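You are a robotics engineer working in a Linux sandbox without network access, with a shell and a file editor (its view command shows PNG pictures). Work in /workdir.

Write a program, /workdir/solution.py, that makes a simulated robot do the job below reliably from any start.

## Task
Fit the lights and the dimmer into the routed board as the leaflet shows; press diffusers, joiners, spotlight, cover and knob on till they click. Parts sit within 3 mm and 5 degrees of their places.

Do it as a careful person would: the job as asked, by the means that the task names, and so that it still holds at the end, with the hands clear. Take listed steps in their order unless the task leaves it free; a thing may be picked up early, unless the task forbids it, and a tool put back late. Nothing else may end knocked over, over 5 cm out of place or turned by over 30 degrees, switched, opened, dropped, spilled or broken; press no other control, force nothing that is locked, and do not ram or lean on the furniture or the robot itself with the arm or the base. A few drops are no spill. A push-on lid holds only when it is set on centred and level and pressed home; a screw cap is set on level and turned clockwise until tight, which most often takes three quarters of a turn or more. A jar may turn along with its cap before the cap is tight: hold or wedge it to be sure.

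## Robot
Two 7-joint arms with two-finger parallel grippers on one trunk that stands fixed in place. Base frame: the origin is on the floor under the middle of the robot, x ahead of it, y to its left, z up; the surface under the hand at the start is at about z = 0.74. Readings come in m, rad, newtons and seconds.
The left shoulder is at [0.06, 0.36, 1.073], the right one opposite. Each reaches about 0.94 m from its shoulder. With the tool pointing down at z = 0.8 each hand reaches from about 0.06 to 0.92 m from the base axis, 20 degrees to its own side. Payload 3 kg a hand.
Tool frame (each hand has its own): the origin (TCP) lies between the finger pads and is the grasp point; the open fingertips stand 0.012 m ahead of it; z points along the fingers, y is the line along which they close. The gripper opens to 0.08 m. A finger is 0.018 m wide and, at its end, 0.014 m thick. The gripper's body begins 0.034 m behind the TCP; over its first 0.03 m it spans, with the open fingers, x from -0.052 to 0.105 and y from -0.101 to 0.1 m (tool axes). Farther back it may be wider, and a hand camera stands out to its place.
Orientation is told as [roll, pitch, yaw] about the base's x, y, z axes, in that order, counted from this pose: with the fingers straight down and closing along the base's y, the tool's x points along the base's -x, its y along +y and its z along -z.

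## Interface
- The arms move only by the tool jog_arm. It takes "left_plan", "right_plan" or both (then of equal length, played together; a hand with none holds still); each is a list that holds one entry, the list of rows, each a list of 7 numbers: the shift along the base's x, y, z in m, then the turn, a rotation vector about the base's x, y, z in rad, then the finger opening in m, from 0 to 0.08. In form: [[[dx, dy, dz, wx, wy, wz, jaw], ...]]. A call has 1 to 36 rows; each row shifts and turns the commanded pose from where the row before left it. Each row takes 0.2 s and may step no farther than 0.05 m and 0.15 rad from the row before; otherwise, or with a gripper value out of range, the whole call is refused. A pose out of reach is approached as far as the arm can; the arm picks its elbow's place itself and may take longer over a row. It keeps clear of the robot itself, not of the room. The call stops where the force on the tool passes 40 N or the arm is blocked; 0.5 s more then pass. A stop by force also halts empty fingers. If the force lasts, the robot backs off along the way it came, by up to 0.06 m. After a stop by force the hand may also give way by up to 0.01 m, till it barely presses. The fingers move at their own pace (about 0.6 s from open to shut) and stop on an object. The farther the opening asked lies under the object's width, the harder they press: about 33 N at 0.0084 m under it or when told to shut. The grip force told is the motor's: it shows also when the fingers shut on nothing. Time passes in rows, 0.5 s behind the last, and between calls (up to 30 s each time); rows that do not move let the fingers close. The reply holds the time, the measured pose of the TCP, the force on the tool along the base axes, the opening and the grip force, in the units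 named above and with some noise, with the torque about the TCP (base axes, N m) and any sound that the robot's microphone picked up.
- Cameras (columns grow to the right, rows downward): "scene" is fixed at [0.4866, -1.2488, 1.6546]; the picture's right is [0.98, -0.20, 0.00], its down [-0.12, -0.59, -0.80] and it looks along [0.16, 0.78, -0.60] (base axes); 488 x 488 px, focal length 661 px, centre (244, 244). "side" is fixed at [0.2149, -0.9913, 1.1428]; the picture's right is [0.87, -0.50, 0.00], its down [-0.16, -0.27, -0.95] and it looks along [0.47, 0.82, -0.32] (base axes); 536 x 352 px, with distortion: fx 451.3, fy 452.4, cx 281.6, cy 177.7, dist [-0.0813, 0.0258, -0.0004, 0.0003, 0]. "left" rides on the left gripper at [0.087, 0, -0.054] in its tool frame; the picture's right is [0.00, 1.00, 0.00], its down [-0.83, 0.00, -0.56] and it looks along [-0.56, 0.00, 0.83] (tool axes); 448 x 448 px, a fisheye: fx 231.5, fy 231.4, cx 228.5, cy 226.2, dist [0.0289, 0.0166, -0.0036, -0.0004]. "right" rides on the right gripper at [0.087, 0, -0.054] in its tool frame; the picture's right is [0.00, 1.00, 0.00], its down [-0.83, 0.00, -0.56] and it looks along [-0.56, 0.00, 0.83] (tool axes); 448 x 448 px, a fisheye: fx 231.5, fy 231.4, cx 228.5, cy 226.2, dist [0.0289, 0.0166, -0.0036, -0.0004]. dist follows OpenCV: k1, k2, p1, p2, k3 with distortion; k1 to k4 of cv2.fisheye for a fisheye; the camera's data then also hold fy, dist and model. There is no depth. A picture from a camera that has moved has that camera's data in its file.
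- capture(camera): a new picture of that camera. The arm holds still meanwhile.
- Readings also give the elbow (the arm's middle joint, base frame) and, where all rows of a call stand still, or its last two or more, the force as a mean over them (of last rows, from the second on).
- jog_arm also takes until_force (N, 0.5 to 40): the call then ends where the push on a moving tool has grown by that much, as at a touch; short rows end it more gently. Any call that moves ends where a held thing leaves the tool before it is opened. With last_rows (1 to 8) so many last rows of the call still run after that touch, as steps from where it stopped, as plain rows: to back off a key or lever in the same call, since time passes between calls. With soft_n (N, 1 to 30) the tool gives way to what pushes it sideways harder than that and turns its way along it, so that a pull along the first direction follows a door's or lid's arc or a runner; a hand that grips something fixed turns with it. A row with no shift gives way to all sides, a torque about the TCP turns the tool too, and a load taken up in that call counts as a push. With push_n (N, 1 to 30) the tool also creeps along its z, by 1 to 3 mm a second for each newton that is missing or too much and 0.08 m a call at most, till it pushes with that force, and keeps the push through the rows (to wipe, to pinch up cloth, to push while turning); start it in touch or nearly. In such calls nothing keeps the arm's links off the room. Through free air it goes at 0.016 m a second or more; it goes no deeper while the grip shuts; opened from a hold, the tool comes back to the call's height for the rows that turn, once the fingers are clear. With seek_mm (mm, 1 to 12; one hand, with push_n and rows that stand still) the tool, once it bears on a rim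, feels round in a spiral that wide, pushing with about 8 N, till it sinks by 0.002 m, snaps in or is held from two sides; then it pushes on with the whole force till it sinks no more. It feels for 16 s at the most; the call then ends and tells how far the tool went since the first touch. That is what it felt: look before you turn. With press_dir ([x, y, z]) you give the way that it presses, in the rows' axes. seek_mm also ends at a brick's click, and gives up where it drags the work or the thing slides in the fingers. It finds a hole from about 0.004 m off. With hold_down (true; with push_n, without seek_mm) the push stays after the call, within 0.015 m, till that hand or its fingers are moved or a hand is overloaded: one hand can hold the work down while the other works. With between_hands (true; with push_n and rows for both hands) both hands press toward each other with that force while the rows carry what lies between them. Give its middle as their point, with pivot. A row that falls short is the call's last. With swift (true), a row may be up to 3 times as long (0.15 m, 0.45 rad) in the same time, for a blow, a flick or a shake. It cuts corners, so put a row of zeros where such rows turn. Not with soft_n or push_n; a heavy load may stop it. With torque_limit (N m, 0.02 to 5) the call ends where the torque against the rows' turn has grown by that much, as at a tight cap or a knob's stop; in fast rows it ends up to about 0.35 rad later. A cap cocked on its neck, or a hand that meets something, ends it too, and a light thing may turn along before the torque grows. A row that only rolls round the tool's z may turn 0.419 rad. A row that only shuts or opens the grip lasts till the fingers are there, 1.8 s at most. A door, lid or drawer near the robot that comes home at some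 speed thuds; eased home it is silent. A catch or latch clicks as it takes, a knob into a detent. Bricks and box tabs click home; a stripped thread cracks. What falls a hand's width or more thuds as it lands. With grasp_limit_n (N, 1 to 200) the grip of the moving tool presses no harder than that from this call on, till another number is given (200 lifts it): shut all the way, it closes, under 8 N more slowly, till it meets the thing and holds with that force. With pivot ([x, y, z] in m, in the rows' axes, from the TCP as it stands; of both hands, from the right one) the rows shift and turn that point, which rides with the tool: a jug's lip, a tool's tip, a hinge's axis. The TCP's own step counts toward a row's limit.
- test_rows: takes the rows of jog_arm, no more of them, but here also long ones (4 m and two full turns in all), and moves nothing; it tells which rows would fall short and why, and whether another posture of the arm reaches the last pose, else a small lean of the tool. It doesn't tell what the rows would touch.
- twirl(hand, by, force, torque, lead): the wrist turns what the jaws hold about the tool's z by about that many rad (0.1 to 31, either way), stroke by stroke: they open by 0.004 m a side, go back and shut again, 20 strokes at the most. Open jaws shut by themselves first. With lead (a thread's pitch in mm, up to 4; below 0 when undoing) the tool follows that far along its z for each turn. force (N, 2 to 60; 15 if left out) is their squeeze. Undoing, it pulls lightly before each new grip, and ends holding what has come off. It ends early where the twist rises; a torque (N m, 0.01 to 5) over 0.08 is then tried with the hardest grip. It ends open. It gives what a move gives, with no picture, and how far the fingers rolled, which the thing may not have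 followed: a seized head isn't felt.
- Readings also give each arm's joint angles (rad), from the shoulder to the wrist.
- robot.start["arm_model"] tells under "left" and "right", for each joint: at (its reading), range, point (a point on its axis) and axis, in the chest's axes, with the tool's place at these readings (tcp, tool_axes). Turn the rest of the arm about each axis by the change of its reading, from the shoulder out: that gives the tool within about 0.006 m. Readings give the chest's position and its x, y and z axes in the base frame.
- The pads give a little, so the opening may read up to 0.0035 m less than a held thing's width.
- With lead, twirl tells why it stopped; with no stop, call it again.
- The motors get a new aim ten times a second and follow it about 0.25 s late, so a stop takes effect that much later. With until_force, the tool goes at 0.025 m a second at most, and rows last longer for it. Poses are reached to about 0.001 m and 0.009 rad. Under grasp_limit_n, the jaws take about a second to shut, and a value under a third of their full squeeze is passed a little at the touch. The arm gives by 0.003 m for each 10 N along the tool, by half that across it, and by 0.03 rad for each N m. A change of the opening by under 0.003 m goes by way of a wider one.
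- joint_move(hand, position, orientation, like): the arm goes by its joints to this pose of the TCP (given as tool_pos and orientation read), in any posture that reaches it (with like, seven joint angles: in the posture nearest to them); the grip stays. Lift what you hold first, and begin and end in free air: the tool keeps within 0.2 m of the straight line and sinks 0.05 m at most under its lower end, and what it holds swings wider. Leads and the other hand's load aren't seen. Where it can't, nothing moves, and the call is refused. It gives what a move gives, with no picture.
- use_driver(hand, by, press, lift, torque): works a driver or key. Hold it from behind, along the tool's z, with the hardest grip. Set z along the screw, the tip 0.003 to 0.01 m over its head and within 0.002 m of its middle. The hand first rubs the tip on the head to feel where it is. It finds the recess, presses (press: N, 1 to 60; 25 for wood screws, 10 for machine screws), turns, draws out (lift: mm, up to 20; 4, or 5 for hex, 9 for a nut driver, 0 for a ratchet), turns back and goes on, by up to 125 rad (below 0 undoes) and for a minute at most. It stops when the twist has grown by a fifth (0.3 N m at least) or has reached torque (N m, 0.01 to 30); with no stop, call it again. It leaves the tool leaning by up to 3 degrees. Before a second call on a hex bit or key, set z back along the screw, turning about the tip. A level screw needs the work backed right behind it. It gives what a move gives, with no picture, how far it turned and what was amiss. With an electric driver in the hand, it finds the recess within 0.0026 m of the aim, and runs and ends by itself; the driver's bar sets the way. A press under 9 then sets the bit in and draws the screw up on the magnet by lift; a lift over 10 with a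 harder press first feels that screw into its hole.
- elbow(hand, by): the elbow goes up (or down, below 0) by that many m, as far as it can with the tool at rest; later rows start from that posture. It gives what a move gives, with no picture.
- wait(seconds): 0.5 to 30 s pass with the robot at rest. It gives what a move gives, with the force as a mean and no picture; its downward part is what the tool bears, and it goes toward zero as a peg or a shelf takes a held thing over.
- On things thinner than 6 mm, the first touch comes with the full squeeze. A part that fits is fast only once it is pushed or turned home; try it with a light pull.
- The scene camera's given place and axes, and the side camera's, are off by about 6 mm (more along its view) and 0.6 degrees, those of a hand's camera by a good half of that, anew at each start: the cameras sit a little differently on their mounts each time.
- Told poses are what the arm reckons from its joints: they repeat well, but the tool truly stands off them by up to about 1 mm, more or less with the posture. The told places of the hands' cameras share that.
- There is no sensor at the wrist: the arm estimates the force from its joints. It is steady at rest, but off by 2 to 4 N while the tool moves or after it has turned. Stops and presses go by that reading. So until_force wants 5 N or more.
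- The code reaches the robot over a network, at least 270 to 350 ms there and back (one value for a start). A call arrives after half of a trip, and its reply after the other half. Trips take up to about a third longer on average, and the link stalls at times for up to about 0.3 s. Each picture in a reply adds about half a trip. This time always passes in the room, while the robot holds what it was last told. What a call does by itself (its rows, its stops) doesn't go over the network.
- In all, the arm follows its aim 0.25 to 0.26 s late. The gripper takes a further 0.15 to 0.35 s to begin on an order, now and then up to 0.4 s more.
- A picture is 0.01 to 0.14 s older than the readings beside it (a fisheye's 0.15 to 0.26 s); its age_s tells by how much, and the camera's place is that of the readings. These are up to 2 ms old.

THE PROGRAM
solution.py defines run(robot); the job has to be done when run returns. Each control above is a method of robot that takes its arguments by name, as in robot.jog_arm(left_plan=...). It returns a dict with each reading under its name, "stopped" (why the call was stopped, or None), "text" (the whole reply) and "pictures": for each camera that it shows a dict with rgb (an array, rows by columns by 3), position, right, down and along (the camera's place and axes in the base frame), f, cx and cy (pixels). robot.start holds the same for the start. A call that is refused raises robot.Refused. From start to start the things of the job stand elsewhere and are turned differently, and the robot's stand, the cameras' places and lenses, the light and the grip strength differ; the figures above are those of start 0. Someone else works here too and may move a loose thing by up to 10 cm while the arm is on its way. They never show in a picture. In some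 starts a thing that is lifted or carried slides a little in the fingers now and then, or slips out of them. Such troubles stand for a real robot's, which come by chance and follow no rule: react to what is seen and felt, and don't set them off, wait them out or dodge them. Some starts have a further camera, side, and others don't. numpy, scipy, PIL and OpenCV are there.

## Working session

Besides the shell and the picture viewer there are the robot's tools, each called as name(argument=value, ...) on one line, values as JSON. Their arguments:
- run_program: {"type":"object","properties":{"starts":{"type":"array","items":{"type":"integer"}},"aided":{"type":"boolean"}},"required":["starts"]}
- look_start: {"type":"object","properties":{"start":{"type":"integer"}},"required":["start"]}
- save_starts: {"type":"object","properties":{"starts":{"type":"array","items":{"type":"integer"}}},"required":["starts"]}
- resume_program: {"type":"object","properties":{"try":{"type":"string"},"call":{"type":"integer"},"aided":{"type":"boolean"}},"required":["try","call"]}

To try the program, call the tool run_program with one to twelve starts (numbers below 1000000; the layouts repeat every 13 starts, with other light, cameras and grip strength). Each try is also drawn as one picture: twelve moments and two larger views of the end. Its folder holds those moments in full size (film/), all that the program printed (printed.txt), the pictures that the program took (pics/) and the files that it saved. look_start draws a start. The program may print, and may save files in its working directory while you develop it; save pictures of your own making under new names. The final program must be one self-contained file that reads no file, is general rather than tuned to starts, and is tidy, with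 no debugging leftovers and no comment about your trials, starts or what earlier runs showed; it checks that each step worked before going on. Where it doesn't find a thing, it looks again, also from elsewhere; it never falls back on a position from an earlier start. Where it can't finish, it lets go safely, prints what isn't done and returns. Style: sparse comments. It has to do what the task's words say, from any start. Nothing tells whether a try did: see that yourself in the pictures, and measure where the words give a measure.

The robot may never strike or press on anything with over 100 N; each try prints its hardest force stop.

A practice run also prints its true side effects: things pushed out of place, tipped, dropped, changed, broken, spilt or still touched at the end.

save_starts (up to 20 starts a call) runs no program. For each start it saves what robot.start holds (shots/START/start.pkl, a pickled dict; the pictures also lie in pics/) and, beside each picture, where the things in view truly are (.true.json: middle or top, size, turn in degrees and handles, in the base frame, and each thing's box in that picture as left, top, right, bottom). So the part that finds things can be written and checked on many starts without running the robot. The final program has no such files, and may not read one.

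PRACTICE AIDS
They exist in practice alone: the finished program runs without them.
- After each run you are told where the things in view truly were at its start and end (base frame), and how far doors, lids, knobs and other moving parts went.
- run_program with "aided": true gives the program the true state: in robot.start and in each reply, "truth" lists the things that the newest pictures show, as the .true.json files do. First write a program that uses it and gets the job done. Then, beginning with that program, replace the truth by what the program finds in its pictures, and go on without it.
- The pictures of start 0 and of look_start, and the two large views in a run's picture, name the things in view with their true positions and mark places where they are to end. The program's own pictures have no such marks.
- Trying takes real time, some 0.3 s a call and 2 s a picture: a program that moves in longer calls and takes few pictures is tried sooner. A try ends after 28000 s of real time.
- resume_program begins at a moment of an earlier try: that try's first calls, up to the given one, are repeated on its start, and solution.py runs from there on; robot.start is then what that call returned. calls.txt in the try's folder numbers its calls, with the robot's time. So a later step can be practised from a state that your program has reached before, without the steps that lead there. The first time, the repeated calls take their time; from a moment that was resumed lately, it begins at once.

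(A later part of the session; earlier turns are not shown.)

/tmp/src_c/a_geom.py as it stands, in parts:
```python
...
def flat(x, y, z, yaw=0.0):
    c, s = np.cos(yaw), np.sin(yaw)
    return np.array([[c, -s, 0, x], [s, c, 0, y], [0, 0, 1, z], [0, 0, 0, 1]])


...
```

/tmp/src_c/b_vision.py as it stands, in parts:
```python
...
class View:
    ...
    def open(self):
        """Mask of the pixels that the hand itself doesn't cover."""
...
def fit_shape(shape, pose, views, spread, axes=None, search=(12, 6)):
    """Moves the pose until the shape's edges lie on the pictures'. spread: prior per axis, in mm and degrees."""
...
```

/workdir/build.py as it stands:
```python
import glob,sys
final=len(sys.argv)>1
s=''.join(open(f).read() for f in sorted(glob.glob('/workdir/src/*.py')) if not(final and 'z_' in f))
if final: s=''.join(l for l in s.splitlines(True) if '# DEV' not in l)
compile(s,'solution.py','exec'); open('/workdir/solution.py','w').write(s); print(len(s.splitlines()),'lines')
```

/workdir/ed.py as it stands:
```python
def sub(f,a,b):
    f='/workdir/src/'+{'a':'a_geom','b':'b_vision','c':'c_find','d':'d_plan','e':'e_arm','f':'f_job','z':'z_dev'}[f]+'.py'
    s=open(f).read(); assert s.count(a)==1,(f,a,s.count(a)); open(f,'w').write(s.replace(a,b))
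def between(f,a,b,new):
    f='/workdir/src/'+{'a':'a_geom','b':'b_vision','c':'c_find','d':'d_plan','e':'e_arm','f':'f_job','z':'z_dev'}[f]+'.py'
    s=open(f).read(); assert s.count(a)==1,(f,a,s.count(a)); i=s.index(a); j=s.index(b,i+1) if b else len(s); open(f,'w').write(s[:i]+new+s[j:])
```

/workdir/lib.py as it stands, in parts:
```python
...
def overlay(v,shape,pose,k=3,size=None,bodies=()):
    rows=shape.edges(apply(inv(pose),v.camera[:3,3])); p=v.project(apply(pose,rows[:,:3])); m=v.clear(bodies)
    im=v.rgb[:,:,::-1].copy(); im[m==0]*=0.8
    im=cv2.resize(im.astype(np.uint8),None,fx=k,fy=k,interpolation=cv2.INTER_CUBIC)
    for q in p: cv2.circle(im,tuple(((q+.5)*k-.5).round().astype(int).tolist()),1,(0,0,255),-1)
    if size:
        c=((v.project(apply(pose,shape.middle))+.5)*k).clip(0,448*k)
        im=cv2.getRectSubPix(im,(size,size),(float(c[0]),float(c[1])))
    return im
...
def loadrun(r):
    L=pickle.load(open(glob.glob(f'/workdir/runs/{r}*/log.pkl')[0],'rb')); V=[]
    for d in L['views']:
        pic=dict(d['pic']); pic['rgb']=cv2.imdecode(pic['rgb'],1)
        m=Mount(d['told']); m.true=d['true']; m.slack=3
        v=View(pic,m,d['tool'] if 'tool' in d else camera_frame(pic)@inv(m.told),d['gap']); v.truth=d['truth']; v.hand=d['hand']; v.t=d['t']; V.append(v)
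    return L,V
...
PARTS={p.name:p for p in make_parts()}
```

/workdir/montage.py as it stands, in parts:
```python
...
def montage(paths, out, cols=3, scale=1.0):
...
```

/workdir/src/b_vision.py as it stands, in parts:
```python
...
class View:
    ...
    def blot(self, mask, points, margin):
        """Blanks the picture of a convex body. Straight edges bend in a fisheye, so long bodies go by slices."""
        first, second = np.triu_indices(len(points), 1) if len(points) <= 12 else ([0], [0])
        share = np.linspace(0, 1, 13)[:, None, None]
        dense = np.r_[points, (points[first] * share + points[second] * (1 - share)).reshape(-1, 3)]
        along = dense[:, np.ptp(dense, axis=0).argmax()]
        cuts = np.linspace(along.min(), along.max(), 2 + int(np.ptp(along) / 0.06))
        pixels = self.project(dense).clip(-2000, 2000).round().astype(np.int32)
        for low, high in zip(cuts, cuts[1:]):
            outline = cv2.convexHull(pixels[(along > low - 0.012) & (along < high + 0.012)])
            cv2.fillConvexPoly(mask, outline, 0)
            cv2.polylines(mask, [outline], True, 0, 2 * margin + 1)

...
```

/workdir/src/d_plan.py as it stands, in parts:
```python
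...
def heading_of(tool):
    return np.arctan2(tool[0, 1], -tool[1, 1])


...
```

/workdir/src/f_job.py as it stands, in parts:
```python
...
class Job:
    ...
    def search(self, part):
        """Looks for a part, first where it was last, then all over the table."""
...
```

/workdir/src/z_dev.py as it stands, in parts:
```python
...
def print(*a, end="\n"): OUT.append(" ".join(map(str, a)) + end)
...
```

```bash
cd /workdir && python - <<'EOF'
from ed import *
sub('b','if len(points) <= 12 else','if len(points) <= 24 else')
EOF
python build.py; cut -c1-230 runs/018_start43/log.txt | head -40; echo; cut -c1-230 runs/018_start40/log.txt | head -60
```

```text
2124 lines
long light bar 0.73; long diffuser 0.84; medium light bar 0.82; medium diffuser 0.7; short light bar 0.76; short diffuser 0.65; spotlight 0.74; dimmer cover 0.79; dimmer module 0.81; joiner 0.83; joiner 0.82; joiner 0.82; dimmer k
  65.4 survey []
board [ 0.74 -0.08] to [ 0.67 -0.08]
  65.4 == pull board R c0.0 lean 10 (0.587 -0.085 h-89)>(0.517 -0.085 h-89) strain 0.00 0.00
  80.3   v12 board board q 0.09 seen 0.46 at [0.7386, -0.0818, 0.7398] yaw -178.7 truth d [-20.4 -21.8  -0.2] tilt 0/0
  80.3   v12 board board q 0.12 seen 0.48 at [0.733, -0.0806, 0.7402] yaw -176.8 truth d [-26.  -20.6   0.2] tilt 0/0
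  80.3   v12 board board q 0.91 seen 0.38 at [0.7589, -0.0592, 0.7395] yaw -178.9 truth d [-0.1  0.8 -0.5] tilt 0/0
  80.3 == pull board R c0.0 lean 10 (0.607 -0.062 h-89)>(0.522 -0.062 h-89) strain 0.00 0.00
  84.2   v13 board board q 0.93 seen 0.44 at [0.7593, -0.059, 0.7394] yaw -178.8 truth d [ 0.3  1.  -0.6] tilt 0/0
rim gap 0.0354 0.0352
  91.7     pulled off [-0.2  0.2 -0.1  0.4  0.1  0.1] Fz -0.3 [ 5.3  1.  -0.3] gap 0.0354
  93.8   v14 board board q 0.89 seen 0.45 at [0.6744, -0.0587, 0.7394] yaw -178.7 truth d [ 0.4  0.2 -0.6] tilt 0/0
  93.8 == stand up long light bar L c5.8 lean 0 (0.671 0.077 h-178)>- strain 0.00 0.00
 106.4   v15 confirm long light bar q 0.79 seen 1.00 at [0.6719, 0.0769, 0.7398] yaw 2.5 truth d [-1.1 -0.1 -0.2] tilt 0/0
 111.3   v16 gripped long light bar q 0.77 seen 0.69 at [0.6722, 0.0775, 0.7397] yaw 2.4 truth d [-0.9  0.5 -0.3] tilt 0/0
 115.4   v17 hand same 0.71 [-0.1  0.  -0.1 -0.   0.1 -0. ] slid 0.71 [-0.1  0.  -0.1 -0.   0.1 -0. ] truth d [-0.6  1.  -0.3] tilt 0/0
 123.6   v18 confirm long diffuser q 0.59 seen 1.00 at [0.7475, 0.1889, 0.7396] yaw 33.2 truth d [-0.5 -0.1 -0.1] tilt 0/0
Traceback (most recent call last):
  File "solution.py", line 2117, in run
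    (EXPERIMENT or Job.work)(job); job.leave()
    ~~~~~~~~~~~~~~~~~~~~~~~~^^^^^
  File "solution.py", line 2029, in work
    self.fit(part)
    ~~~~~~~~^^^^^^
  File "solution.py", line 2013, in fit
    if not self.perform(self.scene.next_move(part)):
           ~~~~~~~~~~~~^^^^^^^^^^^^^^^^^^^^^^^^^^^^
  File "solution.py", line 2002, in perform
    self.find_lost()
    ~~~~~~~~~~~~~~^^
  File "solution.py", line 1642, in find_lost
    self.search(part)
    ~~~~~~~~~~~^^^^^^
  File "solution.py", line 1632, in search
    for place in self.leads(part, view, untried)[:2]:
                 ~~~~~~~~~~^^^^^^^^^^^^^^^^^^^^^
  File "solution.py", line 1612, in leads
    maps = colour_maps(self.masked(part, [view]), OVERVIEW, board)
                       ~~~~~~~~~~~^^^^^^^^^^^^^^
  File "solution.py", line 1585, in masked

long light bar 0.73; long diffuser 0.71; medium light bar 0.79; medium diffuser 0.68; short light bar 0.77; short diffuser 0.6; spotlight 0.78; dimmer cover 0.9; dimmer module 0.8; joiner 0.81; joiner 0.8; joiner 0.79; dimmer knob
  65.4 survey []
board [ 0.75 -0.04] to [ 0.65 -0.04]
  65.4 == set down dimmer module R c4.3 lean 20 (0.582 -0.221 h-84)>(0.698 -0.334 h-118) strain 0.00 0.00
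  79.9   v12 confirm dimmer module q 0.73 seen 1.00 at [0.582, -0.22, 0.7402] yaw 5.9 truth d [ 0.  -0.   0.2] tilt 0/0
  85.3   v13 gripped dimmer module q 0.73 seen 0.79 at [0.5824, -0.22, 0.7402] yaw 5.8 truth d [0.3 0.1 0.2] tilt 0/0
  88.1    [right] stopped in row 7 (right hand): the held thing left the tool; the commanded pose is now the ['stopped in row 7 (right hand): the held thing left the tool; the commanded pose is now the measured one'] [0.618, -0.24
  88.1 LOST dimmer module at [0.618, -0.24, 0.804] real
  88.1    lies [([0.583, -0.217, 0.759], 0)]
  93.7   v15 confirm joiner q 0.80 seen 1.00 at [0.6218, -0.3143, 0.7401] yaw 0.0 truth d [ 0.8 -0.3  0.1] tilt 0/0
  93.7      blob dimmer module [0.586, -0.218] sup 0.66 ev 45 True
 114.8   v16 lying dimmer module sup 0.71 ev 185 at [0.584, -0.218, 0.75] levels [0.74] truth d [ 0.7 -0.5  0.3] tilt 0/0
 114.8 == set down dimmer module R c4.3 lean 20 (0.584 -0.218 h97)>(0.690 -0.278 h92) strain 0.00 0.00
 121.9   v20 confirm dimmer module q 0.73 seen 1.00 at [0.5838, -0.2176, 0.7402] yaw 97.2 truth d [ 0.8 -0.6  0.2] tilt 0/0
 127.2   v21 gripped dimmer module q 0.60 seen 0.80 at [0.5837, -0.2175, 0.7401] yaw 97.0 truth d [ 0.7 -0.7  0.1] tilt 0/1
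 131.4   v22 hand same 0.64 [-0.1  0.  -0.1  0.  -0.2  0. ] slid 0.64 [-0.4  0.  -0.5  0.   0.1  0. ] truth d [ 1.1 -1.1  0.1] tilt 0/0
 135.6   v23 confirm dimmer module q 0.70 seen 1.00 at [0.6902, -0.2775, 0.7402] yaw 91.6 truth d [ 0.2 -0.5  0.2] tilt 0/0
 135.6 == pull board R c0.0 lean 10 (0.667 -0.039 h-88)>(0.567 -0.039 h-88) strain 0.00 0.00
 143.1   v24 board board q 0.94 seen 0.49 at [0.7481, -0.0364, 0.7406] yaw -88.2 truth d [ 0.1 -0.4  0.6] tilt 0/0
rim gap 0.0569 0.057
 151.7     pulled off [-0.1  0.4 -0.3  0.2 -0.1  0.1] Fz -1.6 [ 0.6 -0.1 -1.6] gap 0.0569
 153.6   v25 board board q 0.91 seen 0.49 at [0.6488, -0.0378, 0.7402] yaw -88.6 truth d [0.8 0.2 0.2] tilt 0/0
 153.6 == fit long light bar L c2.8 lean 0 (0.676 0.180 h178)>(0.719 -0.036 h91) strain 0.00 0.37
 165.5   v26 confirm long light bar q 0.81 seen 1.00 at [0.6761, 0.1807, 0.7395] yaw 177.9 truth d [ 0.1  0.7 -0.5] tilt 0/0
 165.5   v26 confirm long diffuser q 0.56 seen 0.57 at [0.7695, 0.2212, 0.7398] yaw 1.4 truth d [0.5 0.2 0.1] tilt 0/0
 170.0   v27 gripped long light bar q 0.80 seen 0.73 at [0.6759, 0.1806, 0.7396] yaw 177.9 truth d [-0.1  0.7 -0.4] tilt 0/0
 174.8   v28 hand same 0.65 [-0.1  0.   0.1  0.   0.2 -0. ] slid 0.65 [-0.1  0.   0.3  0.   0.4 -0. ] truth d [-0.   0.1  0.5] tilt 0/1
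 174.8   v28 board board q 0.91 seen 0.30 at [0.6485, -0.0376, 0.7405] yaw -88.4 truth d [0.5 0.4 0.5] tilt 0/0
 176.7     over off [ 0.2 -0.6 17.5  0.  -0.3 -0.2] Fz 0.0 [ 0.4 -0.8 -0.2] gap 0.0176
 178.0     over off [-0.2  0.1 14.9  0.1  0.2  0.3] Fz 0.0 [1.6 0.3 0.3] gap 0.0176
 179.3     over off [-0.2  0.2 11.9  0.  -0.3 -0.2] Fz 0.0 [-0.4  0.1  0.2] gap 0.0176
 180.9     sink 0.0012 off [ 0.1  0.2  0.1  0.1  0.2 -0.2] Fz 0.5 [-1.1  0.7  0.7] gap 0.0176
 188.6     sink 0.0012 off [-0.1  0.2  2.8 -0.   0.   0. ] Fz 5.5 [-1.5 -1.2  5.2] gap 0.0000
 191.9   v29 board board q 0.94 seen 0.47 at [0.6487, -0.0375, 0.7402] yaw -88.4 truth d [0.7 0.5 0.2] tilt 0/0
 191.9   seat long light bar q 0.71 [ 0.2  0.3 -0.3 -0.  -0.   0.1] truth d [ 0.   0.2 -0.1] tilt 0/0
 191.9 == fit medium light bar L c3.2 lean 30 (0.909 0.347 h42)>(0.652 -0.162 h2) strain 0.98 0.00
 198.5   v30 confirm medium light bar q 0.81 seen 1.00 at [0.9084, 0.3461, 0.7397] yaw 41.7 truth d [-0.6  0.1 -0.3] tilt 0/0
 203.3   v31 gripped medium light bar q 0.68 seen 0.69 at [0.9083, 0.3464, 0.7397] yaw 41.8 truth d [ 0.3 -0.6 -0.3] tilt 0/0
 210.8   v32 hand same 0.47 [ 0.   0.  -0.3 -0.   0.1 -0. ] slid 0.66 [-0.8 -0.1 -3.7  0.   2.1 -0. ] truth d [ 0.3 -0.3  1.9] tilt 0/0
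 210.8   v32 board board q 0.92 seen 0.23 at [0.6483, -0.0381, 0.7397] yaw -88.5 truth d [ 0.3 -0.1 -0.3] tilt 0/0
 212.6   v33 hand same 0.66 [-0.  0. -0.  0.  0. -0.] slid 0.66 [-0.   0.  -0.1  0.  -0.  -0. ] truth d [-0.7  0.4 -1.6] tilt 2/0
 212.6   v33 board board q 0.93 seen 0.23 at [0.6481, -0.0378, 0.74] yaw -88.4 truth d [ 0.1  0.2 -0. ] tilt 0/0
 214.4     over off [ 0.7 -0.1 18.3 -0.3 -0.3  0. ] Fz 0.0 [-1.3  1.5 -0.8] gap 0.0174
 215.7     over off [-0.2  0.1 15.2  0.3  0.1  0.1] Fz 0.0 [ 2.2 -0.5  0.4] gap 0.0174
 216.9     over off [-0.3 -0.3 11.9 -0.1 -0.2 -0.3] Fz 0.0 [-0.4  0.8 -1.9] gap 0.0174
 218.6     sink 0.0012 off [ 0.  -0.  -0.2 -0.1 -0.1  0.2] Fz 0.5 [-0.3 -0.1 -1.4] gap 0.0174
 226.0     sink 0.0012 off [ 0.1 -0.3  2.6 -0.   0.   0.2] Fz 5.4 [-1.5  1.2  6.9] gap 0.0000
 229.6   v34 board board q 0.94 seen 0.28 at [0.6481, -0.0377, 0.7399] yaw -88.4 truth d [ 0.1  0.3 -0.1] tilt 0/0
 229.6   seat medium light bar q 0.72 [-0.1 -0.3 -0.1  0.  -0.   0. ] truth d [-0.5  0.  -0.3] tilt 0/0
 229.6 == fit short light bar L c2.0 lean 10 (0.618 0.297 h-160)>(0.663 0.088 h-178) strain 0.00 0.00
 237.5   v35 confirm short light bar q 0.76 seen 1.00 at [0.6189, 0.297, 0.7398] yaw 19.9 truth d [-0.1  0.  -0.2] tilt 0/0
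 242.1   v36 gripped short light bar q 0.68 seen 0.69 at [0.6188, 0.2979, 0.7399] yaw 19.7 truth d [ 0.8  0.9 -0.1] tilt 0/0
 246.7   v37 hand same 0.69 [-0.2 -0.   0.   0.   0.2 -0. ] slid 0.71 [-1.  -0.  -0.6  0.   0.9 -0. ] truth d [0.6 0.6 0. ] tilt 0/0
 246.7   v37 board board q 0.91 seen 0.34 at [0.6489, -0.0372, 0.7401] yaw -88.4 truth d [0.8 0.8 0.1] tilt 0/0
 248.6     over off [ 0.1 -0.  17.8 -0.1 -0.2 -0.2] Fz 0.0 [ 0.7  0.9 -1.8] gap 0.0174
 249.8     over off [ 0.  -0.1 15.  -0.1 -0.2 -0.2] Fz 0.0 [-0.2 -0.2  0.2] gap 0.0174
 251.1     over off [ 0.5 -0.2 12.1  0.   0.2  0.4] Fz 0.0 [ 0.  -0.7 -0.6] gap 0.0174
 252.9     sink 0.0012 off [-0.1 -0.2  0.4  0.   0.2 -0.1] Fz 1.6 [ 0.1 -0.9  1. ] gap 0.0174
 260.6     sink 0.0012 off [-0.2  0.2  2.6 -0.1  0.1  0. ] Fz 6.9 [-3.7  0.1  5.4] gap 0.0000
 264.2   v38 board board q 0.94 seen 0.41 at [0.6486, -0.0373, 0.7403] yaw -88.5 truth d [0.6 0.8 0.3] tilt 0/0
```

run_program(starts=[43,45,40], aided=true)

```text
start 43: the program ran to its end; ended at 951 s after 394 calls; force stops 0; side effects: none; picture: runs/019_start43/film.png
truly, at the start (base frame, m): routed board middle [0.739, -0.082, 0.752], turned -179.0 degrees; long light bar middle [0.673, 0.077, 0.748], turned 3.0 degrees; medium light bar middle [0.603, 0.216, 0.748], turned -94.0 degrees; short light bar middle [0.824, 0.295, 0.748], turned -158.0 degrees; dimmer module middle [0.818, -0.338, 0.759], turned -117.0 degrees; long diffuser middle [0.748, 0.189, 0.748], turned 33.0 degrees; medium diffuser middle [0.674, 0.321, 0.748], turned 96.0 degrees; short diffuser middle [0.932, 0.285, 0.748], turned 125.0 degrees; round joiner middle [0.783, -0.471, 0.751], turned -17.0 degrees; round joiner middle [0.629, -0.236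, 0.751], turned 104.0 degrees; round joiner middle [0.745, -0.332, 0.751], turned -46.0 degrees; round spotlight middle [0.654, -0.312, 0.751], turned 151.0 degrees; dimmer cover middle [0.694, -0.465, 0.747], turned -116.0 degrees; dimmer knob middle [0.625, -0.389, 0.749], turned -74.0 degrees
truly, at the end (base frame, m): routed board middle [0.736, -0.081, 0.752], turned -178.0 degrees; long light bar middle [0.738, -0.151, 0.762], turned 2.0 degrees; medium light bar middle [0.61, -0.085, 0.762], turned -89.0 degrees; short light bar middle [0.861, -0.096, 0.762], turned 92.0 degrees; dimmer module middle [0.858, -0.021, 0.773], turned -88.0 degrees; long diffuser middle [0.738, -0.151, 0.773], turned 1.0 degrees; medium diffuser middle [0.61, -0.085, 0.773], turned 91.0 degrees; short diffuser middle [0.861, -0.096, 0.773], turned 92.0 degrees; round joiner middle [0.609, -0.015, 0.765], turned 30.0 degrees; round joiner middle [0.863, -0.148, 0.765], turned 105.0 degrees; round joiner middle [0.613, -0.155, 0.765], turned -29.0 degrees; round spotlight middle [0.735, -0.051, 0.765], turned 168.0 degrees; dimmer cover middle [0.858, -0.021, 0.772], turned -89.0 degrees; dimmer knob middle [0.858, -0.021, 0.789], turned -27.0 degrees; black plug middle [0.658, -0.645, 0.747], turned 90.0 degrees; yellow plug middle [0.704, -0.655, 0.747], turned 90.0 degrees
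 103.7 LOST long light bar at [0.672, -0.152, 0.802] real
 103.7    lies [([0.672, -0.055, 0.772], 0)]
 377.3 LOST long diffuser at [0.678, -0.116, 0.803] real
 377.3    lies [([0.694, -0.01, 0.772], 0)]
 638.7 LOST short diffuser at [0.649, 0.099, 0.785] real
 638.7    lies [([0.668, 0.141, 0.748], 0)]
all parts fitted

start 45: the program ran to its end; ended at 797 s after 334 calls; force stops 0; side effects: none; picture: runs/019_start45/film.png
truly, at the start (base frame, m): routed board middle [0.76, -0.05, 0.752], turned -90.0 degrees; long light bar middle [0.933, 0.251, 0.748], turned -90.0 degrees; medium light bar middle [0.672, 0.329, 0.748], turned 7.0 degrees; short light bar middle [0.732, 0.173, 0.748], turned -148.0 degrees; dimmer module middle [0.596, 0.038, 0.759], turned 103.0 degrees; long diffuser middle [0.735, 0.225, 0.748], turned 0.0 degrees; medium diffuser middle [0.788, 0.345, 0.748], turned 139.0 degrees; short diffuser middle [0.861, 0.175, 0.748], turned 16.0 degrees; round joiner middle [0.738, -0.518, 0.751], turned -34.0 degrees; round joiner middle [0.933, -0.388, 0.751], turned 23.0 degrees; round joiner middle [0.722, -0.286, 0.751], turned -55.0 degrees; round spotlight middle [0.65, -0.467, 0.751], turned -85.0 degrees; dimmer cover middle [0.759, -0.419, 0.747], turned -167.0 degrees; dimmer knob middle [0.779, -0.353, 0.749], turned -17.0 degrees
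truly, at the end (base frame, m): routed board middle [0.755, -0.05, 0.752], turned -90.0 degrees; long light bar middle [0.825, -0.051, 0.762], turned -90.0 degrees; medium light bar middle [0.754, -0.175, 0.762], turned -1.0 degrees; short light bar middle [0.773, 0.074, 0.762], turned 180.0 degrees; dimmer module middle [0.699, 0.075, 0.773], turned 90.0 degrees; long diffuser middle [0.825, -0.051, 0.773], turned -90.0 degrees; medium diffuser middle [0.754, -0.175, 0.773], turned -1.0 degrees; short diffuser middle [0.773, 0.074, 0.773], turned 0.0 degrees; round joiner middle [0.824, -0.176, 0.765], turned -35.0 degrees; round joiner middle [0.684, -0.175, 0.765], turned 37.0 degrees; round joiner middle [0.826, 0.074, 0.765], turned -10.0 degrees; round spotlight middle [0.725, -0.05, 0.766], turned -41.0 degrees; dimmer cover middle [0.699, 0.075, 0.772], turned -90.0 degrees; dimmer knob middle [0.699, 0.075, 0.789], turned 28.0 degrees; black plug middle [0.658, -0.645, 0.747], turned 90.0 degrees; yellow plug middle [0.704, -0.655, 0.747], turned 90.0 degrees
all parts fitted

start 40: the program ran to its end; ended at 772 s after 340 calls; force stops 0; side effects: none; picture: runs/019_start40/film.png
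truly, at the start (base frame, m): routed board middle [0.748, -0.036, 0.752], turned -88.0 degrees; long light bar middle [0.676, 0.18, 0.748], turned -2.0 degrees; medium light bar middle [0.909, 0.346, 0.748], turned 42.0 degrees; short light bar middle [0.619, 0.297, 0.748], turned 20.0 degrees; dimmer module middle [0.582, -0.22, 0.759], turned 96.0 degrees; long diffuser middle [0.769, 0.221, 0.748], turned 1.0 degrees; medium diffuser middle [0.745, 0.292, 0.748], turned -36.0 degrees; short diffuser middle [0.677, 0.383, 0.748], turned 163.0 degrees; round joiner middle [0.621, -0.314, 0.751], turned -60.0 degrees; round joiner middle [0.762, -0.284, 0.751], turned 42.0 degrees; round joiner middle [0.768, -0.475, 0.751], turned 56.0 degrees; round spotlight middle [0.617, -0.524, 0.751], turned 45.0 degrees; dimmer cover middle [0.929, -0.284, 0.747], turned -28.0 degrees; dimmer knob middle [0.634, -0.401, 0.749], turned -150.0 degrees
truly, at the end (base frame, m): routed board middle [0.744, -0.037, 0.752], turned -90.0 degrees; long light bar middle [0.813, -0.036, 0.762], turned -90.0 degrees; medium light bar middle [0.744, -0.162, 0.762], turned 0.0 degrees; short light bar middle [0.76, 0.088, 0.762], turned 0.0 degrees; dimmer module middle [0.687, 0.087, 0.773], turned 90.0 degrees; long diffuser middle [0.813, -0.036, 0.773], turned -89.0 degrees; medium diffuser middle [0.744, -0.162, 0.773], turned 0.0 degrees; short diffuser middle [0.76, 0.088, 0.773], turned -179.0 degrees; round joiner middle [0.814, -0.161, 0.765], turned -33.0 degrees; round joiner middle [0.813, 0.089, 0.765], turned 88.0 degrees; round joiner middle [0.674, -0.162, 0.765], turned 90.0 degrees; round spotlight middle [0.714, -0.037, 0.765], turned 90.0 degrees; dimmer cover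 middle [0.687, 0.087, 0.772], turned 1.0 degrees; dimmer knob middle [0.687, 0.087, 0.789], turned -104.0 degrees; black plug middle [0.658, -0.645, 0.747], turned 90.0 degrees; yellow plug middle [0.704, -0.655, 0.747], turned 90.0 degrees
 271.2    [left] stopped in row 2 (left hand): the force on the tool changed by as much as was asked; the c ["stopped in row 2 (left hand): the force on the tool changed by as much as was asked; the commanded pose now lies on the row's line, as far along as the tool got"] [0.651, 0.182, 0.766] F [1.9 0.4 1.4]
 391.2 LOST joiner at [0.761, -0.372, 0.807] real
 391.2    lies [([0.621, -0.314, 0.751], 0), ([0.762, -0.284, 0.751], 0), ([0.772, -0.467, 0.751], 0)]
 634.4 LOST dimmer cover at [0.777, -0.155, 0.807] real
 634.4    lies [([0.842, -0.238, 0.747], 0)]
all parts fitted
```

```bash
cd /workdir && cat > show.py <<'EOF'
import sys,glob,re
for f in sorted(glob.glob(f'/workdir/runs/{sys.argv[1]}*/log.txt')):
    print('#####',f)
    for l in open(f):
        l=l.rstrip()
        q=re.search(r' q (\d\.\d+)',l)
        if any(k in l for k in ('==','LOST','lies','lying','fell','fitted','Error','stopped in','sink 0.0022','sink None','dragged','pushed','meeting','survey')) or q and float(q.group(1))<0.5 or (m:=re.search(r'same (\d\.\d+).*slid (\d\.\d+)',l)) and (float(m.group(2))>float(m.group(1))+.05 or float(m.group(2))<.5):
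            l=re.sub(r"; the c.*\] \[",' [',l)
            if len(sys.argv)>2 and '== fit' in l: l=l[:40]
            print(l[:175])
EOF
python show.py 019 s
```

```text
##### /workdir/runs/019_start40/log.txt
  65.6 survey []
  65.6 == set down dimmer module R c4.3 lean 20 (0.582 -0.221 h-84)>(0.698 -0.334 h-118) strain 0.00 0.00
  89.9   v14 hand same 0.54 [ 1.   0.  -1.   0.   0.1  0. ] slid 0.66 [-0.3 -0.  -2.7 -0.   1.2 -0. ] truth d [0.2 0.2 3.5] tilt 2/0
  94.0 == pull board R c0.0 lean 10 (0.667 -0.039 h-88)>(0.567 -0.039 h-88) strain 0.00 0.00
 109.7 == fit long light bar R c2.9 lean
 141.6 == fit medium light bar L c3.2 le
 183.8 == fit short light bar L c2.0 lea
 201.1   v28 hand same 0.57 [ 0.5  0.  -0.4 -0.  -0.2 -0. ] slid 0.70 [-0.4  0.  -2.4  0.   0.6 -0. ] truth d [0.4 0.8 1.3] tilt 0/0
 218.4 == fit long diffuser L c2.7 lean 
 243.6 == fit medium diffuser L c2.4 lea
 259.8   v35 hand same 0.56 [ 0.1  0.  -0.  -0.   0.1 -0. ] slid 0.69 [-1.6 -0.   2.9 -0.   6.7  0. ] truth d [-0.4  0.1  2.4] tilt 1/0
 271.2    [left] stopped in row 2 (left hand): the force on the tool changed by as much as was asked [0.651, 0.182, 0.766] F [1.9 0.4 1.4]
 304.4   v39 lying medium diffuser sup 0.72 ev 139 at [0.649, 0.182, 0.747] levels [0.74] truth d [-0.4 -0.1  0.2] tilt 0/0
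 312.6 == fit medium diffuser L c2.2 lea
 343.0 == fit short diffuser L c2.2 lean
 370.7 == fit joiner R c2.7 lean 10 (0.7
 391.2    [right] stopped in row 9 (right hand): the held thing left the tool [0.761, -0.372, 0.807] F [-1.  -0.9  1.5]
 391.2 LOST joiner at [0.761, -0.372, 0.807] real
 391.2    lies [([0.621, -0.314, 0.751], 0), ([0.762, -0.284, 0.751], 0), ([0.772, -0.467, 0.751], 0)]
 428.6   v55 lying joiner sup 0.66 ev 98 at [0.772, -0.468, 0.751] levels [0.74] truth d [ 0.  -0.6  0.3] tilt 0/0
 428.6 == fit joiner R c2.7 lean 10 (0.7
 442.0   v60 gripped joiner q 0.47 seen 0.63 at [0.7617, -0.2842, 0.7402] yaw -0.0 truth d [-0.4 -0.2  0.2] tilt 0/0
 458.6 == fit joiner R c2.4 lean 10 (0.6
 484.4 == fit joiner R c2.0 lean 10 (0.7
 513.4 == fit spotlight R c2.0 lean 20 (
 543.7 == fit dimmer module R c2.1 lean 
 577.4 == drag dimmer cover R c6.0 lean 40 (0.942 -0.283 h5)>(0.868 -0.270 h5) strain 1.05 0.58
 596.5     dragged off [ 2.  -0.4  0.3 -0.  -0.4 -0.2] Fz 6.3 [-3.3 -0.1 10.1] gap 0.0000
 620.6   v77 lying dimmer cover sup 0.65 ev 114 at [0.866, -0.27, 0.748] levels [0.74] truth d [ 0.4 -1.1  0.9] tilt 0/0
 620.6 == fit dimmer cover R c2.2 lean 2
 634.4    [right] stopped in row 11 (right hand): the held thing left the tool [0.777, -0.155, 0.807] F [-0.3  0.9  0.7]
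 634.4 LOST dimmer cover at [0.777, -0.155, 0.807] real
 634.4    lies [([0.842, -0.238, 0.747], 0)]
 675.1   v85 lying dimmer cover sup 0.66 ev 138 at [0.843, -0.238, 0.748] levels [0.74] truth d [0.5 0.4 0.8] tilt 0/0
 675.1 == fit dimmer cover R c2.1 lean 2
 709.2 == fit dimmer knob R c2.0 lean 10
 729.5   v94 hand same 0.86 [ 0.2 -0.   0.1 -0.  -0.1  0. ] slid 0.94 [ 1.2 -0.   0.8 -0.  -1.  -0. ] truth d [ 1.3 -0.1  0.4] tilt 0/0
 757.0     pushed off [ 2.1  0.  -0.7 -0.   0.1  0. ] Fz 0.0 [-6.   2.7  0. ] gap 0.0800
all parts fitted
##### /workdir/runs/019_start43/log.txt
  65.3 survey []
  65.3 == pull board R c0.0 lean 10 (0.587 -0.085 h-89)>(0.517 -0.085 h-89) strain 0.00 0.00
  89.6 == fit long light bar R c2.1 lean
 103.7    [right] stopped in row 15 (right hand): the held thing left the tool [0.672, -0.152, 0.802] F [-1.9 -0.6  1.8]
 103.7 LOST long light bar at [0.672, -0.152, 0.802] real
 103.7    lies [([0.672, -0.055, 0.772], 0)]
 135.1   v18 lying long light bar sup 0.67 ev 226 at [0.673, -0.054, 0.771] levels [0.764, 0.754] truth d [ 0.5  0.7 -0.7] tilt 0/0
 135.1 == fit long light bar L c2.0 lean
 175.7 == fit medium light bar L c2.1 le
 209.7 == set down short light bar L c4.7 lean 10 (0.824 0.295 h22)>(0.626 0.091 h-29) strain 0.00 0.00
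 231.2 == fit short light bar R c2.3 lea
 273.3 == fit long diffuser L c2.1 lean 
 296.4   v40 hand same 0.57 [-0.3 -0.   0.2 -0.  -0.2 -0. ] slid 0.70 [-1.3 -0.1  3.3 -0.   0.8 -0. ] truth d [-1.  -0.6  0.4] tilt 0/1
 344.4   v44 lying long diffuser sup 0.70 ev 183 at [0.708, 0.075, 0.747] levels [0.74] truth d [-0.6 -0.   0.3] tilt 0/0
 353.7 == fit long diffuser R c2.1 lean 
 377.3    [right] stopped in row 13 (right hand): the held thing left the tool [0.678, -0.116, 0.803] F [ 1.5 -2.1 -1. ]
 377.3 LOST long diffuser at [0.678, -0.116, 0.803] real
 377.3    lies [([0.694, -0.01, 0.772], 0)]
 409.4   v54 lying long diffuser sup 0.69 ev 172 at [0.694, -0.009, 0.771] levels [0.764, 0.754] truth d [ 0.4  0.9 -0.3] tilt 0/0
 409.4 == fit long diffuser L c2.1 lean 
 435.4   v60 hand same 0.58 [-0.2 -0.   0.2 -0.  -0.2  0. ] slid 0.70 [-1.4 -0.2  2.9 -0.   0.4  0. ] truth d [-1.3 -0.6 -0.1] tilt 0/1
 482.4   v64 lying long diffuser sup 0.73 ev 193 at [0.708, 0.075, 0.747] levels [0.74] truth d [-0.8  0.2  0.5] tilt 0/0
 491.6 == fit long diffuser R c2.1 lean 
 526.9     sink 0.0022 off [-0.1 -0.6  0.   0.2  0.1 -0.3] Fz -2.4 [ 1.7 -0.4 -1.1] gap 0.0169
 528.8 == fit medium diffuser L c2.1 lea
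 562.4 == drag short diffuser L c11.6 lean 40 (0.934 0.285 h10)>(0.799 0.380 h10) strain 0.89 0.91
 587.7     dragged off [ 2.5 -1.6 -1.1 -0.4 -0.5 -0.4] Fz 12.6 [ 2.3 -2.2 13.4] gap 0.0000
 620.8   v78 lying short diffuser sup 0.70 ev 116 at [0.8, 0.376, 0.747] levels [0.74] truth d [-1.1 -0.6  0.1] tilt 0/0
 620.8 == set down short diffuser L c4.6 lean 10 (0.800 0.376 h130)>(0.650 0.099 h121) strain 0.27 0.00
 638.7    [left] stopped in row 21 (left hand): the held thing left the tool [0.649, 0.099, 0.785] F [-0.2  0.   0.1]
 638.7 LOST short diffuser at [0.649, 0.099, 0.785] real
 638.7    lies [([0.668, 0.141, 0.748], 0)]
 664.6   v86 lying short diffuser sup 0.66 ev 107 at [0.667, 0.141, 0.747] levels [0.74] truth d [-0.6 -0.2  0.2] tilt 0/0
 664.6 == fit short diffuser R c2.8 lean
 700.6 == fit joiner R c2.4 lean 10 (0.6
 729.5 == fit joiner R c2.4 lean 10 (0.7
 755.4 == fit joiner R c2.0 lean 10 (0.7
 784.2     sink 0.0022 off [ 0.1  0.2 -0.5 -0.1  0.  -0.1] Fz -0.5 [-0.2 -1.8 -0.7] gap 0.0286
 789.4 == fit spotlight R c2.0 lean 20 (
 815.6     sink 0.0022 off [-0.3 -0.2  0.8  0.2  0.   0.1] Fz 3.0 [ 0.3 -0.6  3.2] gap 0.0526
 822.3 == fit dimmer module R c2.5 lean 
 855.2 == fit dimmer cover R c2.6 lean 2
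 889.3 == fit dimmer knob R c2.1 lean 20
 936.4     pushed off [ 1.  -1.3  0.   0.1 -0.1  0.3] Fz 1.4 [-3.6  1.3  1.4] gap 0.0801
all parts fitted
##### /workdir/runs/019_start45/log.txt
  65.1 survey []
  65.1 == set down dimmer module R c4.4 lean 20 (0.596 0.038 h-167)>(0.618 -0.284 h150) strain 0.00 0.00
  97.4 == pull board R c0.0 lean 10 (0.678 -0.050 h-90)>(0.548 -0.050 h-90) strain 0.00 0.00
 115.9 == set down short diffuser L c4.6 lean 30 (0.861 0.176 h16)>(0.842 0.114 h-1) strain 0.06 0.00
 135.5   v19 gripped short diffuser q 0.48 seen 0.66 at [0.86, 0.1759, 0.7401] yaw 13.0 truth d [-0.  -0.1  0.4] tilt 1/0
 143.2 == drag long light bar L c8.1 lean 40 (0.937 0.251 h-7)>(0.854 0.357 h-7) strain 0.98 0.66
 162.6     dragged off [-0.  -1.1 -2.4  0.2 -0.5 -0.4] Fz 7.2 [ 0.8 -2.7  7.4] gap 0.0000
 203.6   v24 lying long light bar sup 0.71 ev 269 at [0.85, 0.357, 0.747] levels [0.74] truth d [-0.4  0.  -0.6] tilt 0/0
 203.6 == fit long light bar L c3.3 lean
 208.1   v28 confirm long diffuser q 0.08 seen 0.63 at [0.7337, 0.2245, 0.7402] yaw 0.3 truth d [ 78.7 -57.5   0.5] tilt 0/0
 270.3   v33 lying long diffuser sup 0.72 ev 192 at [0.655, 0.283, 0.747] levels [0.74] truth d [ 0.1  0.5 -0.2] tilt 0/0
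 270.3 == fit medium light bar L c2.2 le
 307.5 == fit short light bar L c2.1 lea
 342.2 == fit long diffuser L c2.5 lean 
 368.3 == fit medium diffuser L c2.4 lea
 397.3 == fit short diffuser L c2.2 lean
 422.7 == fit joiner R c2.6 lean 10 (0.7
 458.9 == fit joiner R c2.8 lean 0 (0.74
 491.5 == drag joiner R c6.6 lean 40 (0.920 -0.433 h-24)>(0.834 -0.407 h-24) strain 0.55 0.57
 510.5     dragged off [ 1.9  1.1 -1.   0.7 -0.3 -0.2] Fz 6.1 [0.  0.5 4.5] gap 0.0776
 539.0   v62 lying joiner sup 0.25 ev -21 at [0.649, -0.456, 0.755] levels [0.762, 0.74] truth d [-199.9  -94.4    3.6] tilt 0/167
 565.5   v66 lying joiner sup 0.27 ev -18 at [0.657, -0.461, 0.758] levels [0.762, 0.74] truth d [-191.9  -99.3    6.8] tilt 0/160
 603.2   v71 lying joiner sup 0.68 ev 104 at [0.848, -0.361, 0.751] levels [0.74] truth d [-0.6  0.6 -0. ] tilt 0/0
 603.2 == fit joiner R c2.1 lean 10 (0.8
 634.3 == fit spotlight R c2.0 lean 20 (
 666.8     sink 0.0022 off [-0.4 -0.6  0.8 -0.  -0.  -0.3] Fz 4.4 [ 0.5 -0.8  2.9] gap 0.0528
 672.1 == fit dimmer module R c2.0 lean 
 704.8 == fit dimmer cover R c2.1 lean 2
 736.0 == fit dimmer knob R c2.0 lean 20
 782.1     pushed off [ 2.5  0.1 -0.2  0.1 -0.2  0.3] Fz 2.4 [-5.6 -0.5  2.4] gap 0.0800
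all parts fitted
```

View /workdir/runs/019_start43/film.png

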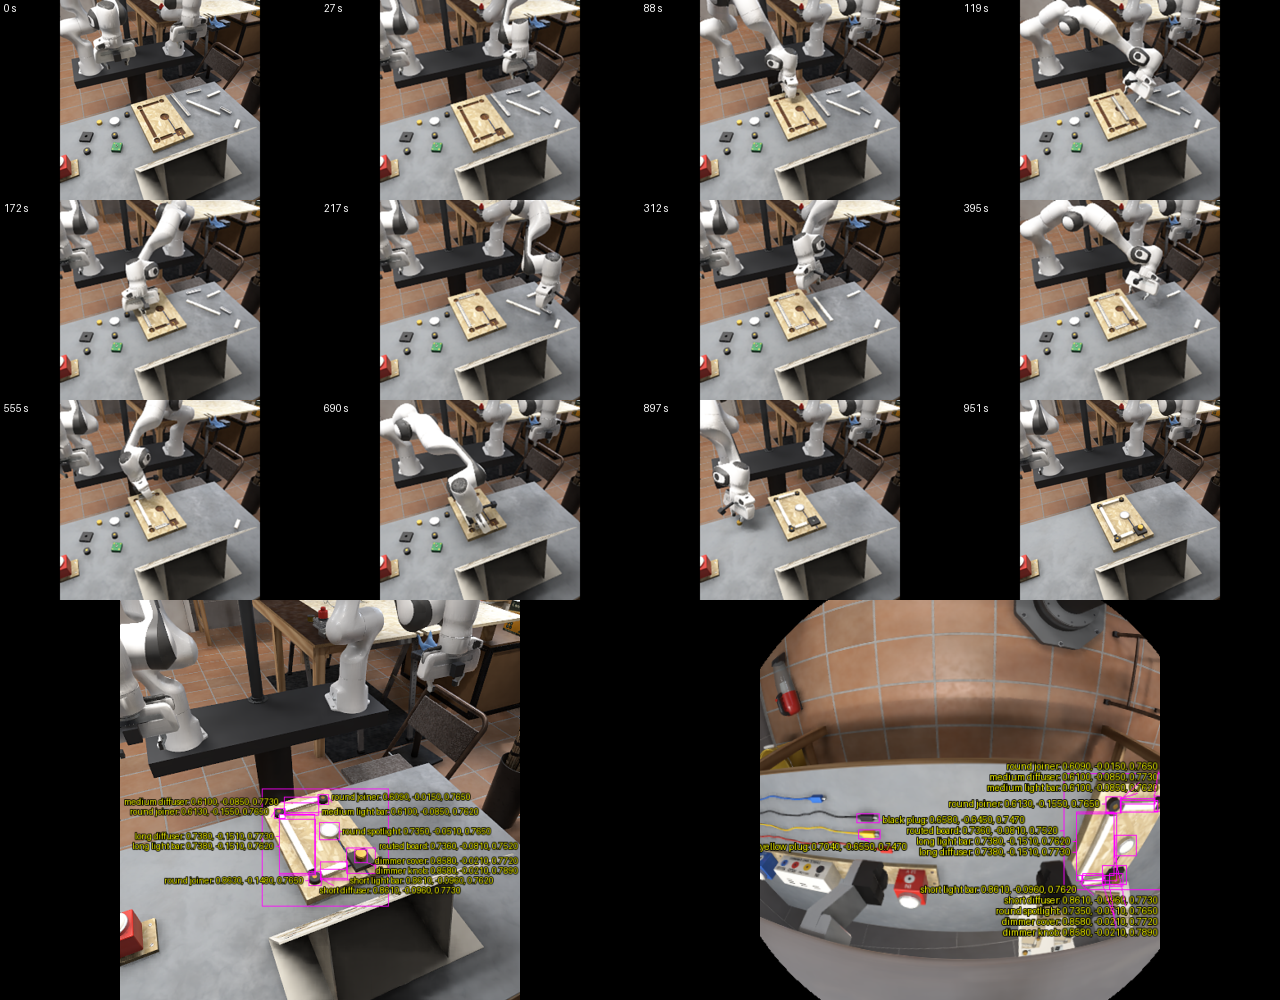

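```bash
cd /workdir && awk '$1>=491 && $1<=604' runs/019_start45/log.txt | cut -c1-170; echo; awk '$1>=273 && $1<=354' runs/019_start43/log.txt | cut -c1-170; grep -h -A1 "hand same" runs/019*/log.txt | grep -c hand; cat montage.py
```

```text
 491.5 == drag joiner R c6.6 lean 40 (0.920 -0.433 h-24)>(0.834 -0.407 h-24) strain 0.55 0.57
 499.5   v60 confirm joiner q 0.66 seen 0.25 at [0.9329, -0.3878, 0.74] yaw 0.0 truth d [-0.1  0.2  0. ] tilt 0/0
 504.0     drag off [ 0.4  0.1 -0.6  0.4 -0.2 -0.1] Fz 4.2 [-1.7  1.3  2.6] gap 0.0776
 505.4     drag off [ 1.   0.5 -0.7  0.6 -0.2  0.1] Fz 6.1 [-3.   1.2  4.5] gap 0.0776
 510.5     dragged off [ 1.9  1.1 -1.   0.7 -0.3 -0.2] Fz 6.1 [0.  0.5 4.5] gap 0.0776
 515.3   v61 confirm dimmer cover q 0.84 seen 1.00 at [0.7584, -0.4186, 0.7405] yaw 13.3 truth d [-0.6  0.4  1. ] tilt 0/0
 515.3   v61 confirm dimmer knob q 0.78 seen 1.00 at [0.7788, -0.353, 0.74] yaw 0.0 truth d [-0.2  0.   0. ] tilt 0/0
 515.3      blob joiner [0.676, -0.446] sup 0.66 ev 17 True
 515.3      blob joiner [0.832, -0.128] sup 0.05 ev -12 False
 515.3      blob joiner [0.82, -0.518] sup 0.53 ev 10 False
 515.3      blob joiner [0.766, -0.152] sup 0.17 ev -8 False
 515.3      blob joiner [0.868, -0.516] sup 0.56 ev 10 False
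 515.3      blob joiner [0.716, -0.248] sup 0.32 ev -1 False
 515.3      blob joiner [0.682, -0.472] sup 0.64 ev 16 True
 515.3      blob joiner [0.636, -0.306] sup 0.81 ev 11 False
 539.0   v62 lying joiner sup 0.25 ev -21 at [0.649, -0.456, 0.755] levels [0.762, 0.74] truth d [-199.9  -94.4    3.6] tilt 0/167
 565.5   v66 lying joiner sup 0.27 ev -18 at [0.657, -0.461, 0.758] levels [0.762, 0.74] truth d [-191.9  -99.3    6.8] tilt 0/160
 571.9   v70 confirm dimmer cover q 0.86 seen 1.00 at [0.759, -0.4193, 0.7404] yaw 13.5 truth d [ 0.  -0.3  0.9] tilt 0/0
 571.9   v70 confirm dimmer knob q 0.75 seen 1.00 at [0.7794, -0.3533, 0.74] yaw -0.0 truth d [ 0.4 -0.3  0. ] tilt 0/0
 571.9      blob joiner [0.848, -0.36] sup 0.83 ev 37 True
 571.9      blob joiner [0.764, -0.09] sup 0.26 ev -4 False
 571.9      blob joiner [0.728, -0.128] sup 0.51 ev 7 False
 571.9      blob joiner [0.564, -0.248] sup 0.60 ev 12 False
 571.9      blob joiner [0.898, -0.1] sup 0.14 ev -6 False
 571.9      blob joiner [0.758, -0.194] sup 0.28 ev -3 False
 571.9      blob joiner [0.644, -0.276] sup 0.45 ev 8 False
 571.9      blob joiner [0.744, -0.168] sup 0.78 ev 11 False
 603.2   v71 lying joiner sup 0.68 ev 104 at [0.848, -0.361, 0.751] levels [0.74] truth d [-0.6  0.6 -0. ] tilt 0/0
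 603.2 == fit joiner R c2.1 lean 10 (0.848 -0.361 h-15)>(0.559 -0.176 h-0) strain 0.14 0.21

 273.3   v37 board board q 0.94 seen 0.40 at [0.6703, -0.083, 0.7394] yaw -178.6 truth d [ 0.3 -0.  -0.6] tilt 0/0
 273.3   seat short light bar q 0.69 [-0.   0.2 -0.1 -0.   0.   0.1] truth d [-0.1  0.1 -0.6] tilt 0/0
 273.3 == fit long diffuser L c2.1 lean 20 (0.748 0.188 h33)>(0.672 -0.153 h1) strain 0.00 0.00
 285.9   v38 confirm long diffuser q 0.75 seen 1.00 at [0.7479, 0.1886, 0.7399] yaw 33.2 truth d [-0.1 -0.4  0.2] tilt 0/0
 290.8   v39 gripped long diffuser q 0.57 seen 0.54 at [0.7476, 0.1884, 0.7399] yaw 33.2 truth d [-0.5 -0.6  0.2] tilt 0/1
 296.4   v40 hand same 0.57 [-0.3 -0.   0.2 -0.  -0.2 -0. ] slid 0.70 [-1.3 -0.1  3.3 -0.   0.8 -0. ] truth d [-1.  -0.6  0.4] tilt 0/1
 296.4   v40 board board q 0.85 seen 0.24 at [0.6688, -0.0829, 0.7402] yaw -178.6 truth d [-1.2  0.   0.2] tilt 0/0
 298.5   v41 board board q 0.94 seen 0.43 at [0.6687, -0.0827, 0.7403] yaw -178.6 truth d [-1.3  0.3  0.3] tilt 0/0
 303.5   v42 hand same 0.60 [ 0.  0. -0. -0.  0.  0.] slid 0.60 [ 0.5  0.1 -0.1 -0.   0.5  0. ] truth d [-2.2 -0.8  3.4] tilt 1/0
 311.8      blob long diffuser [0.708, 0.076] sup 0.85 ev 61 True
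 311.8      blob long diffuser [0.668, -0.072] sup 0.38 ev 4 True
 311.8      blob long diffuser [0.74, -0.068] sup 0.42 ev 12 False
 311.8      blob long diffuser [0.722, -0.028] sup 0.30 ev -6 False
 311.8      blob long diffuser [0.648, -0.082] sup 0.43 ev 7 True
 311.8      blob long diffuser [0.702, 0.046] sup 0.31 ev -6 False
 311.8      blob long diffuser [0.598, 0.06] sup 0.30 ev -7 False
 311.8      blob long diffuser [0.71, 0.06] sup 0.80 ev 55 True
 344.4   v44 lying long diffuser sup 0.70 ev 183 at [0.708, 0.075, 0.747] levels [0.74] truth d [-0.6 -0.   0.3] tilt 0/0
 350.4   v48 board board q 0.96 seen 0.61 at [0.6691, -0.0832, 0.7401] yaw -178.7 truth d [-0.9 -0.2  0.1] tilt 0/0
 353.7   v49 board board q 0.95 seen 0.53 at [0.6689, -0.0826, 0.7402] yaw -178.7 truth d [-1.   0.4  0.2] tilt 0/0
 353.7   seat long light bar q 0.81 [-0.5 -0.2 -0.   0.   0.  -0. ] truth d [-1.   0.7  0.1] tilt 0/0
 353.7 == fit long diffuser R c2.1 lean 10 (0.708 0.075 h1)>(0.671 -0.152 h1) strain 0.07 0.00
50
import sys, cv2, numpy as np
def montage(paths, out, cols=3, scale=1.0):
    ims=[cv2.imread(p) if isinstance(p,str) else p for p in paths]
    ims=[cv2.resize(i,None,fx=scale,fy=scale,interpolation=cv2.INTER_CUBIC if scale>1 else cv2.INTER_AREA) for i in ims]
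    h=max(i.shape[0] for i in ims); w=max(i.shape[1] for i in ims)
    rows=(len(ims)+cols-1)//cols
    M=np.zeros((rows*h,cols*w,3),np.uint8)
    for k,i in enumerate(ims):
        M[k//cols*h:k//cols*h+i.shape[0],k%cols*w:k%cols*w+i.shape[1]]=i
    cv2.imwrite(out,M)
if __name__=='__main__':
    montage(sys.argv[4:],sys.argv[1],int(sys.argv[2]),float(sys.argv[3]))
```

```bash
cd /workdir && sed -i 's/; m=v.clear(bodies)/; m=v.without(bodies).open/' lib.py && cat > t14.py <<'EOF'
from lib import *
L,V=loadrun('019_start43'); H={i:(n,h) for i,n,h in L['hand']}
ims=[]
for i in (40,):
    n,h=H[i]; v=V[i]; sh=PARTS[n].shape; pose=v.tool@h
    axes=flat(0,0,0,heading_of(v.tool))
    same=fit_shape(sh,pose,[v],(0.6,0.15,0.4,0.1,0.5,0.15),axes,(3,)); slid=fit_shape(sh,pose,[v],(4,0.3,4,0.1,6,0.2),axes,(20,8,4))
    raw=cv2.resize(v.rgb[:,:,::-1].astype(np.uint8),None,fx=4,fy=4,interpolation=cv2.INTER_CUBIC)
    for im in (raw,overlay(v,sh,same.pose,4),overlay(v,sh,slid.pose,4)): ims.append(im[100:1500,660:1160])
montage(ims,'v/a.png',3,1)
L,V=loadrun('019_start45')
montage([cv2.resize(V[i].rgb[:,:,::-1].astype(np.uint8),None,fx=1.5,fy=1.5) for i in (60,61,70)],'v/b.png',3,1)
for i in (61,70): print([(t['name'],t['centre']) for t in V[i].truth if 'joiner' in t['name']], V[i].tool[:3,3])
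EOF
python t14.py
```

```text
[('round joiner', [0.699, -0.177, 0.765]), ('round joiner', [0.849, -0.362, 0.751]), ('round joiner', [0.701, 0.073, 0.765])] [ 0.82 -0.3   0.88]
[('round joiner', [0.699, -0.177, 0.765]), ('round joiner', [0.849, -0.362, 0.751]), ('round joiner', [0.701, 0.073, 0.765])] [ 0.8  -0.25  0.88]
```

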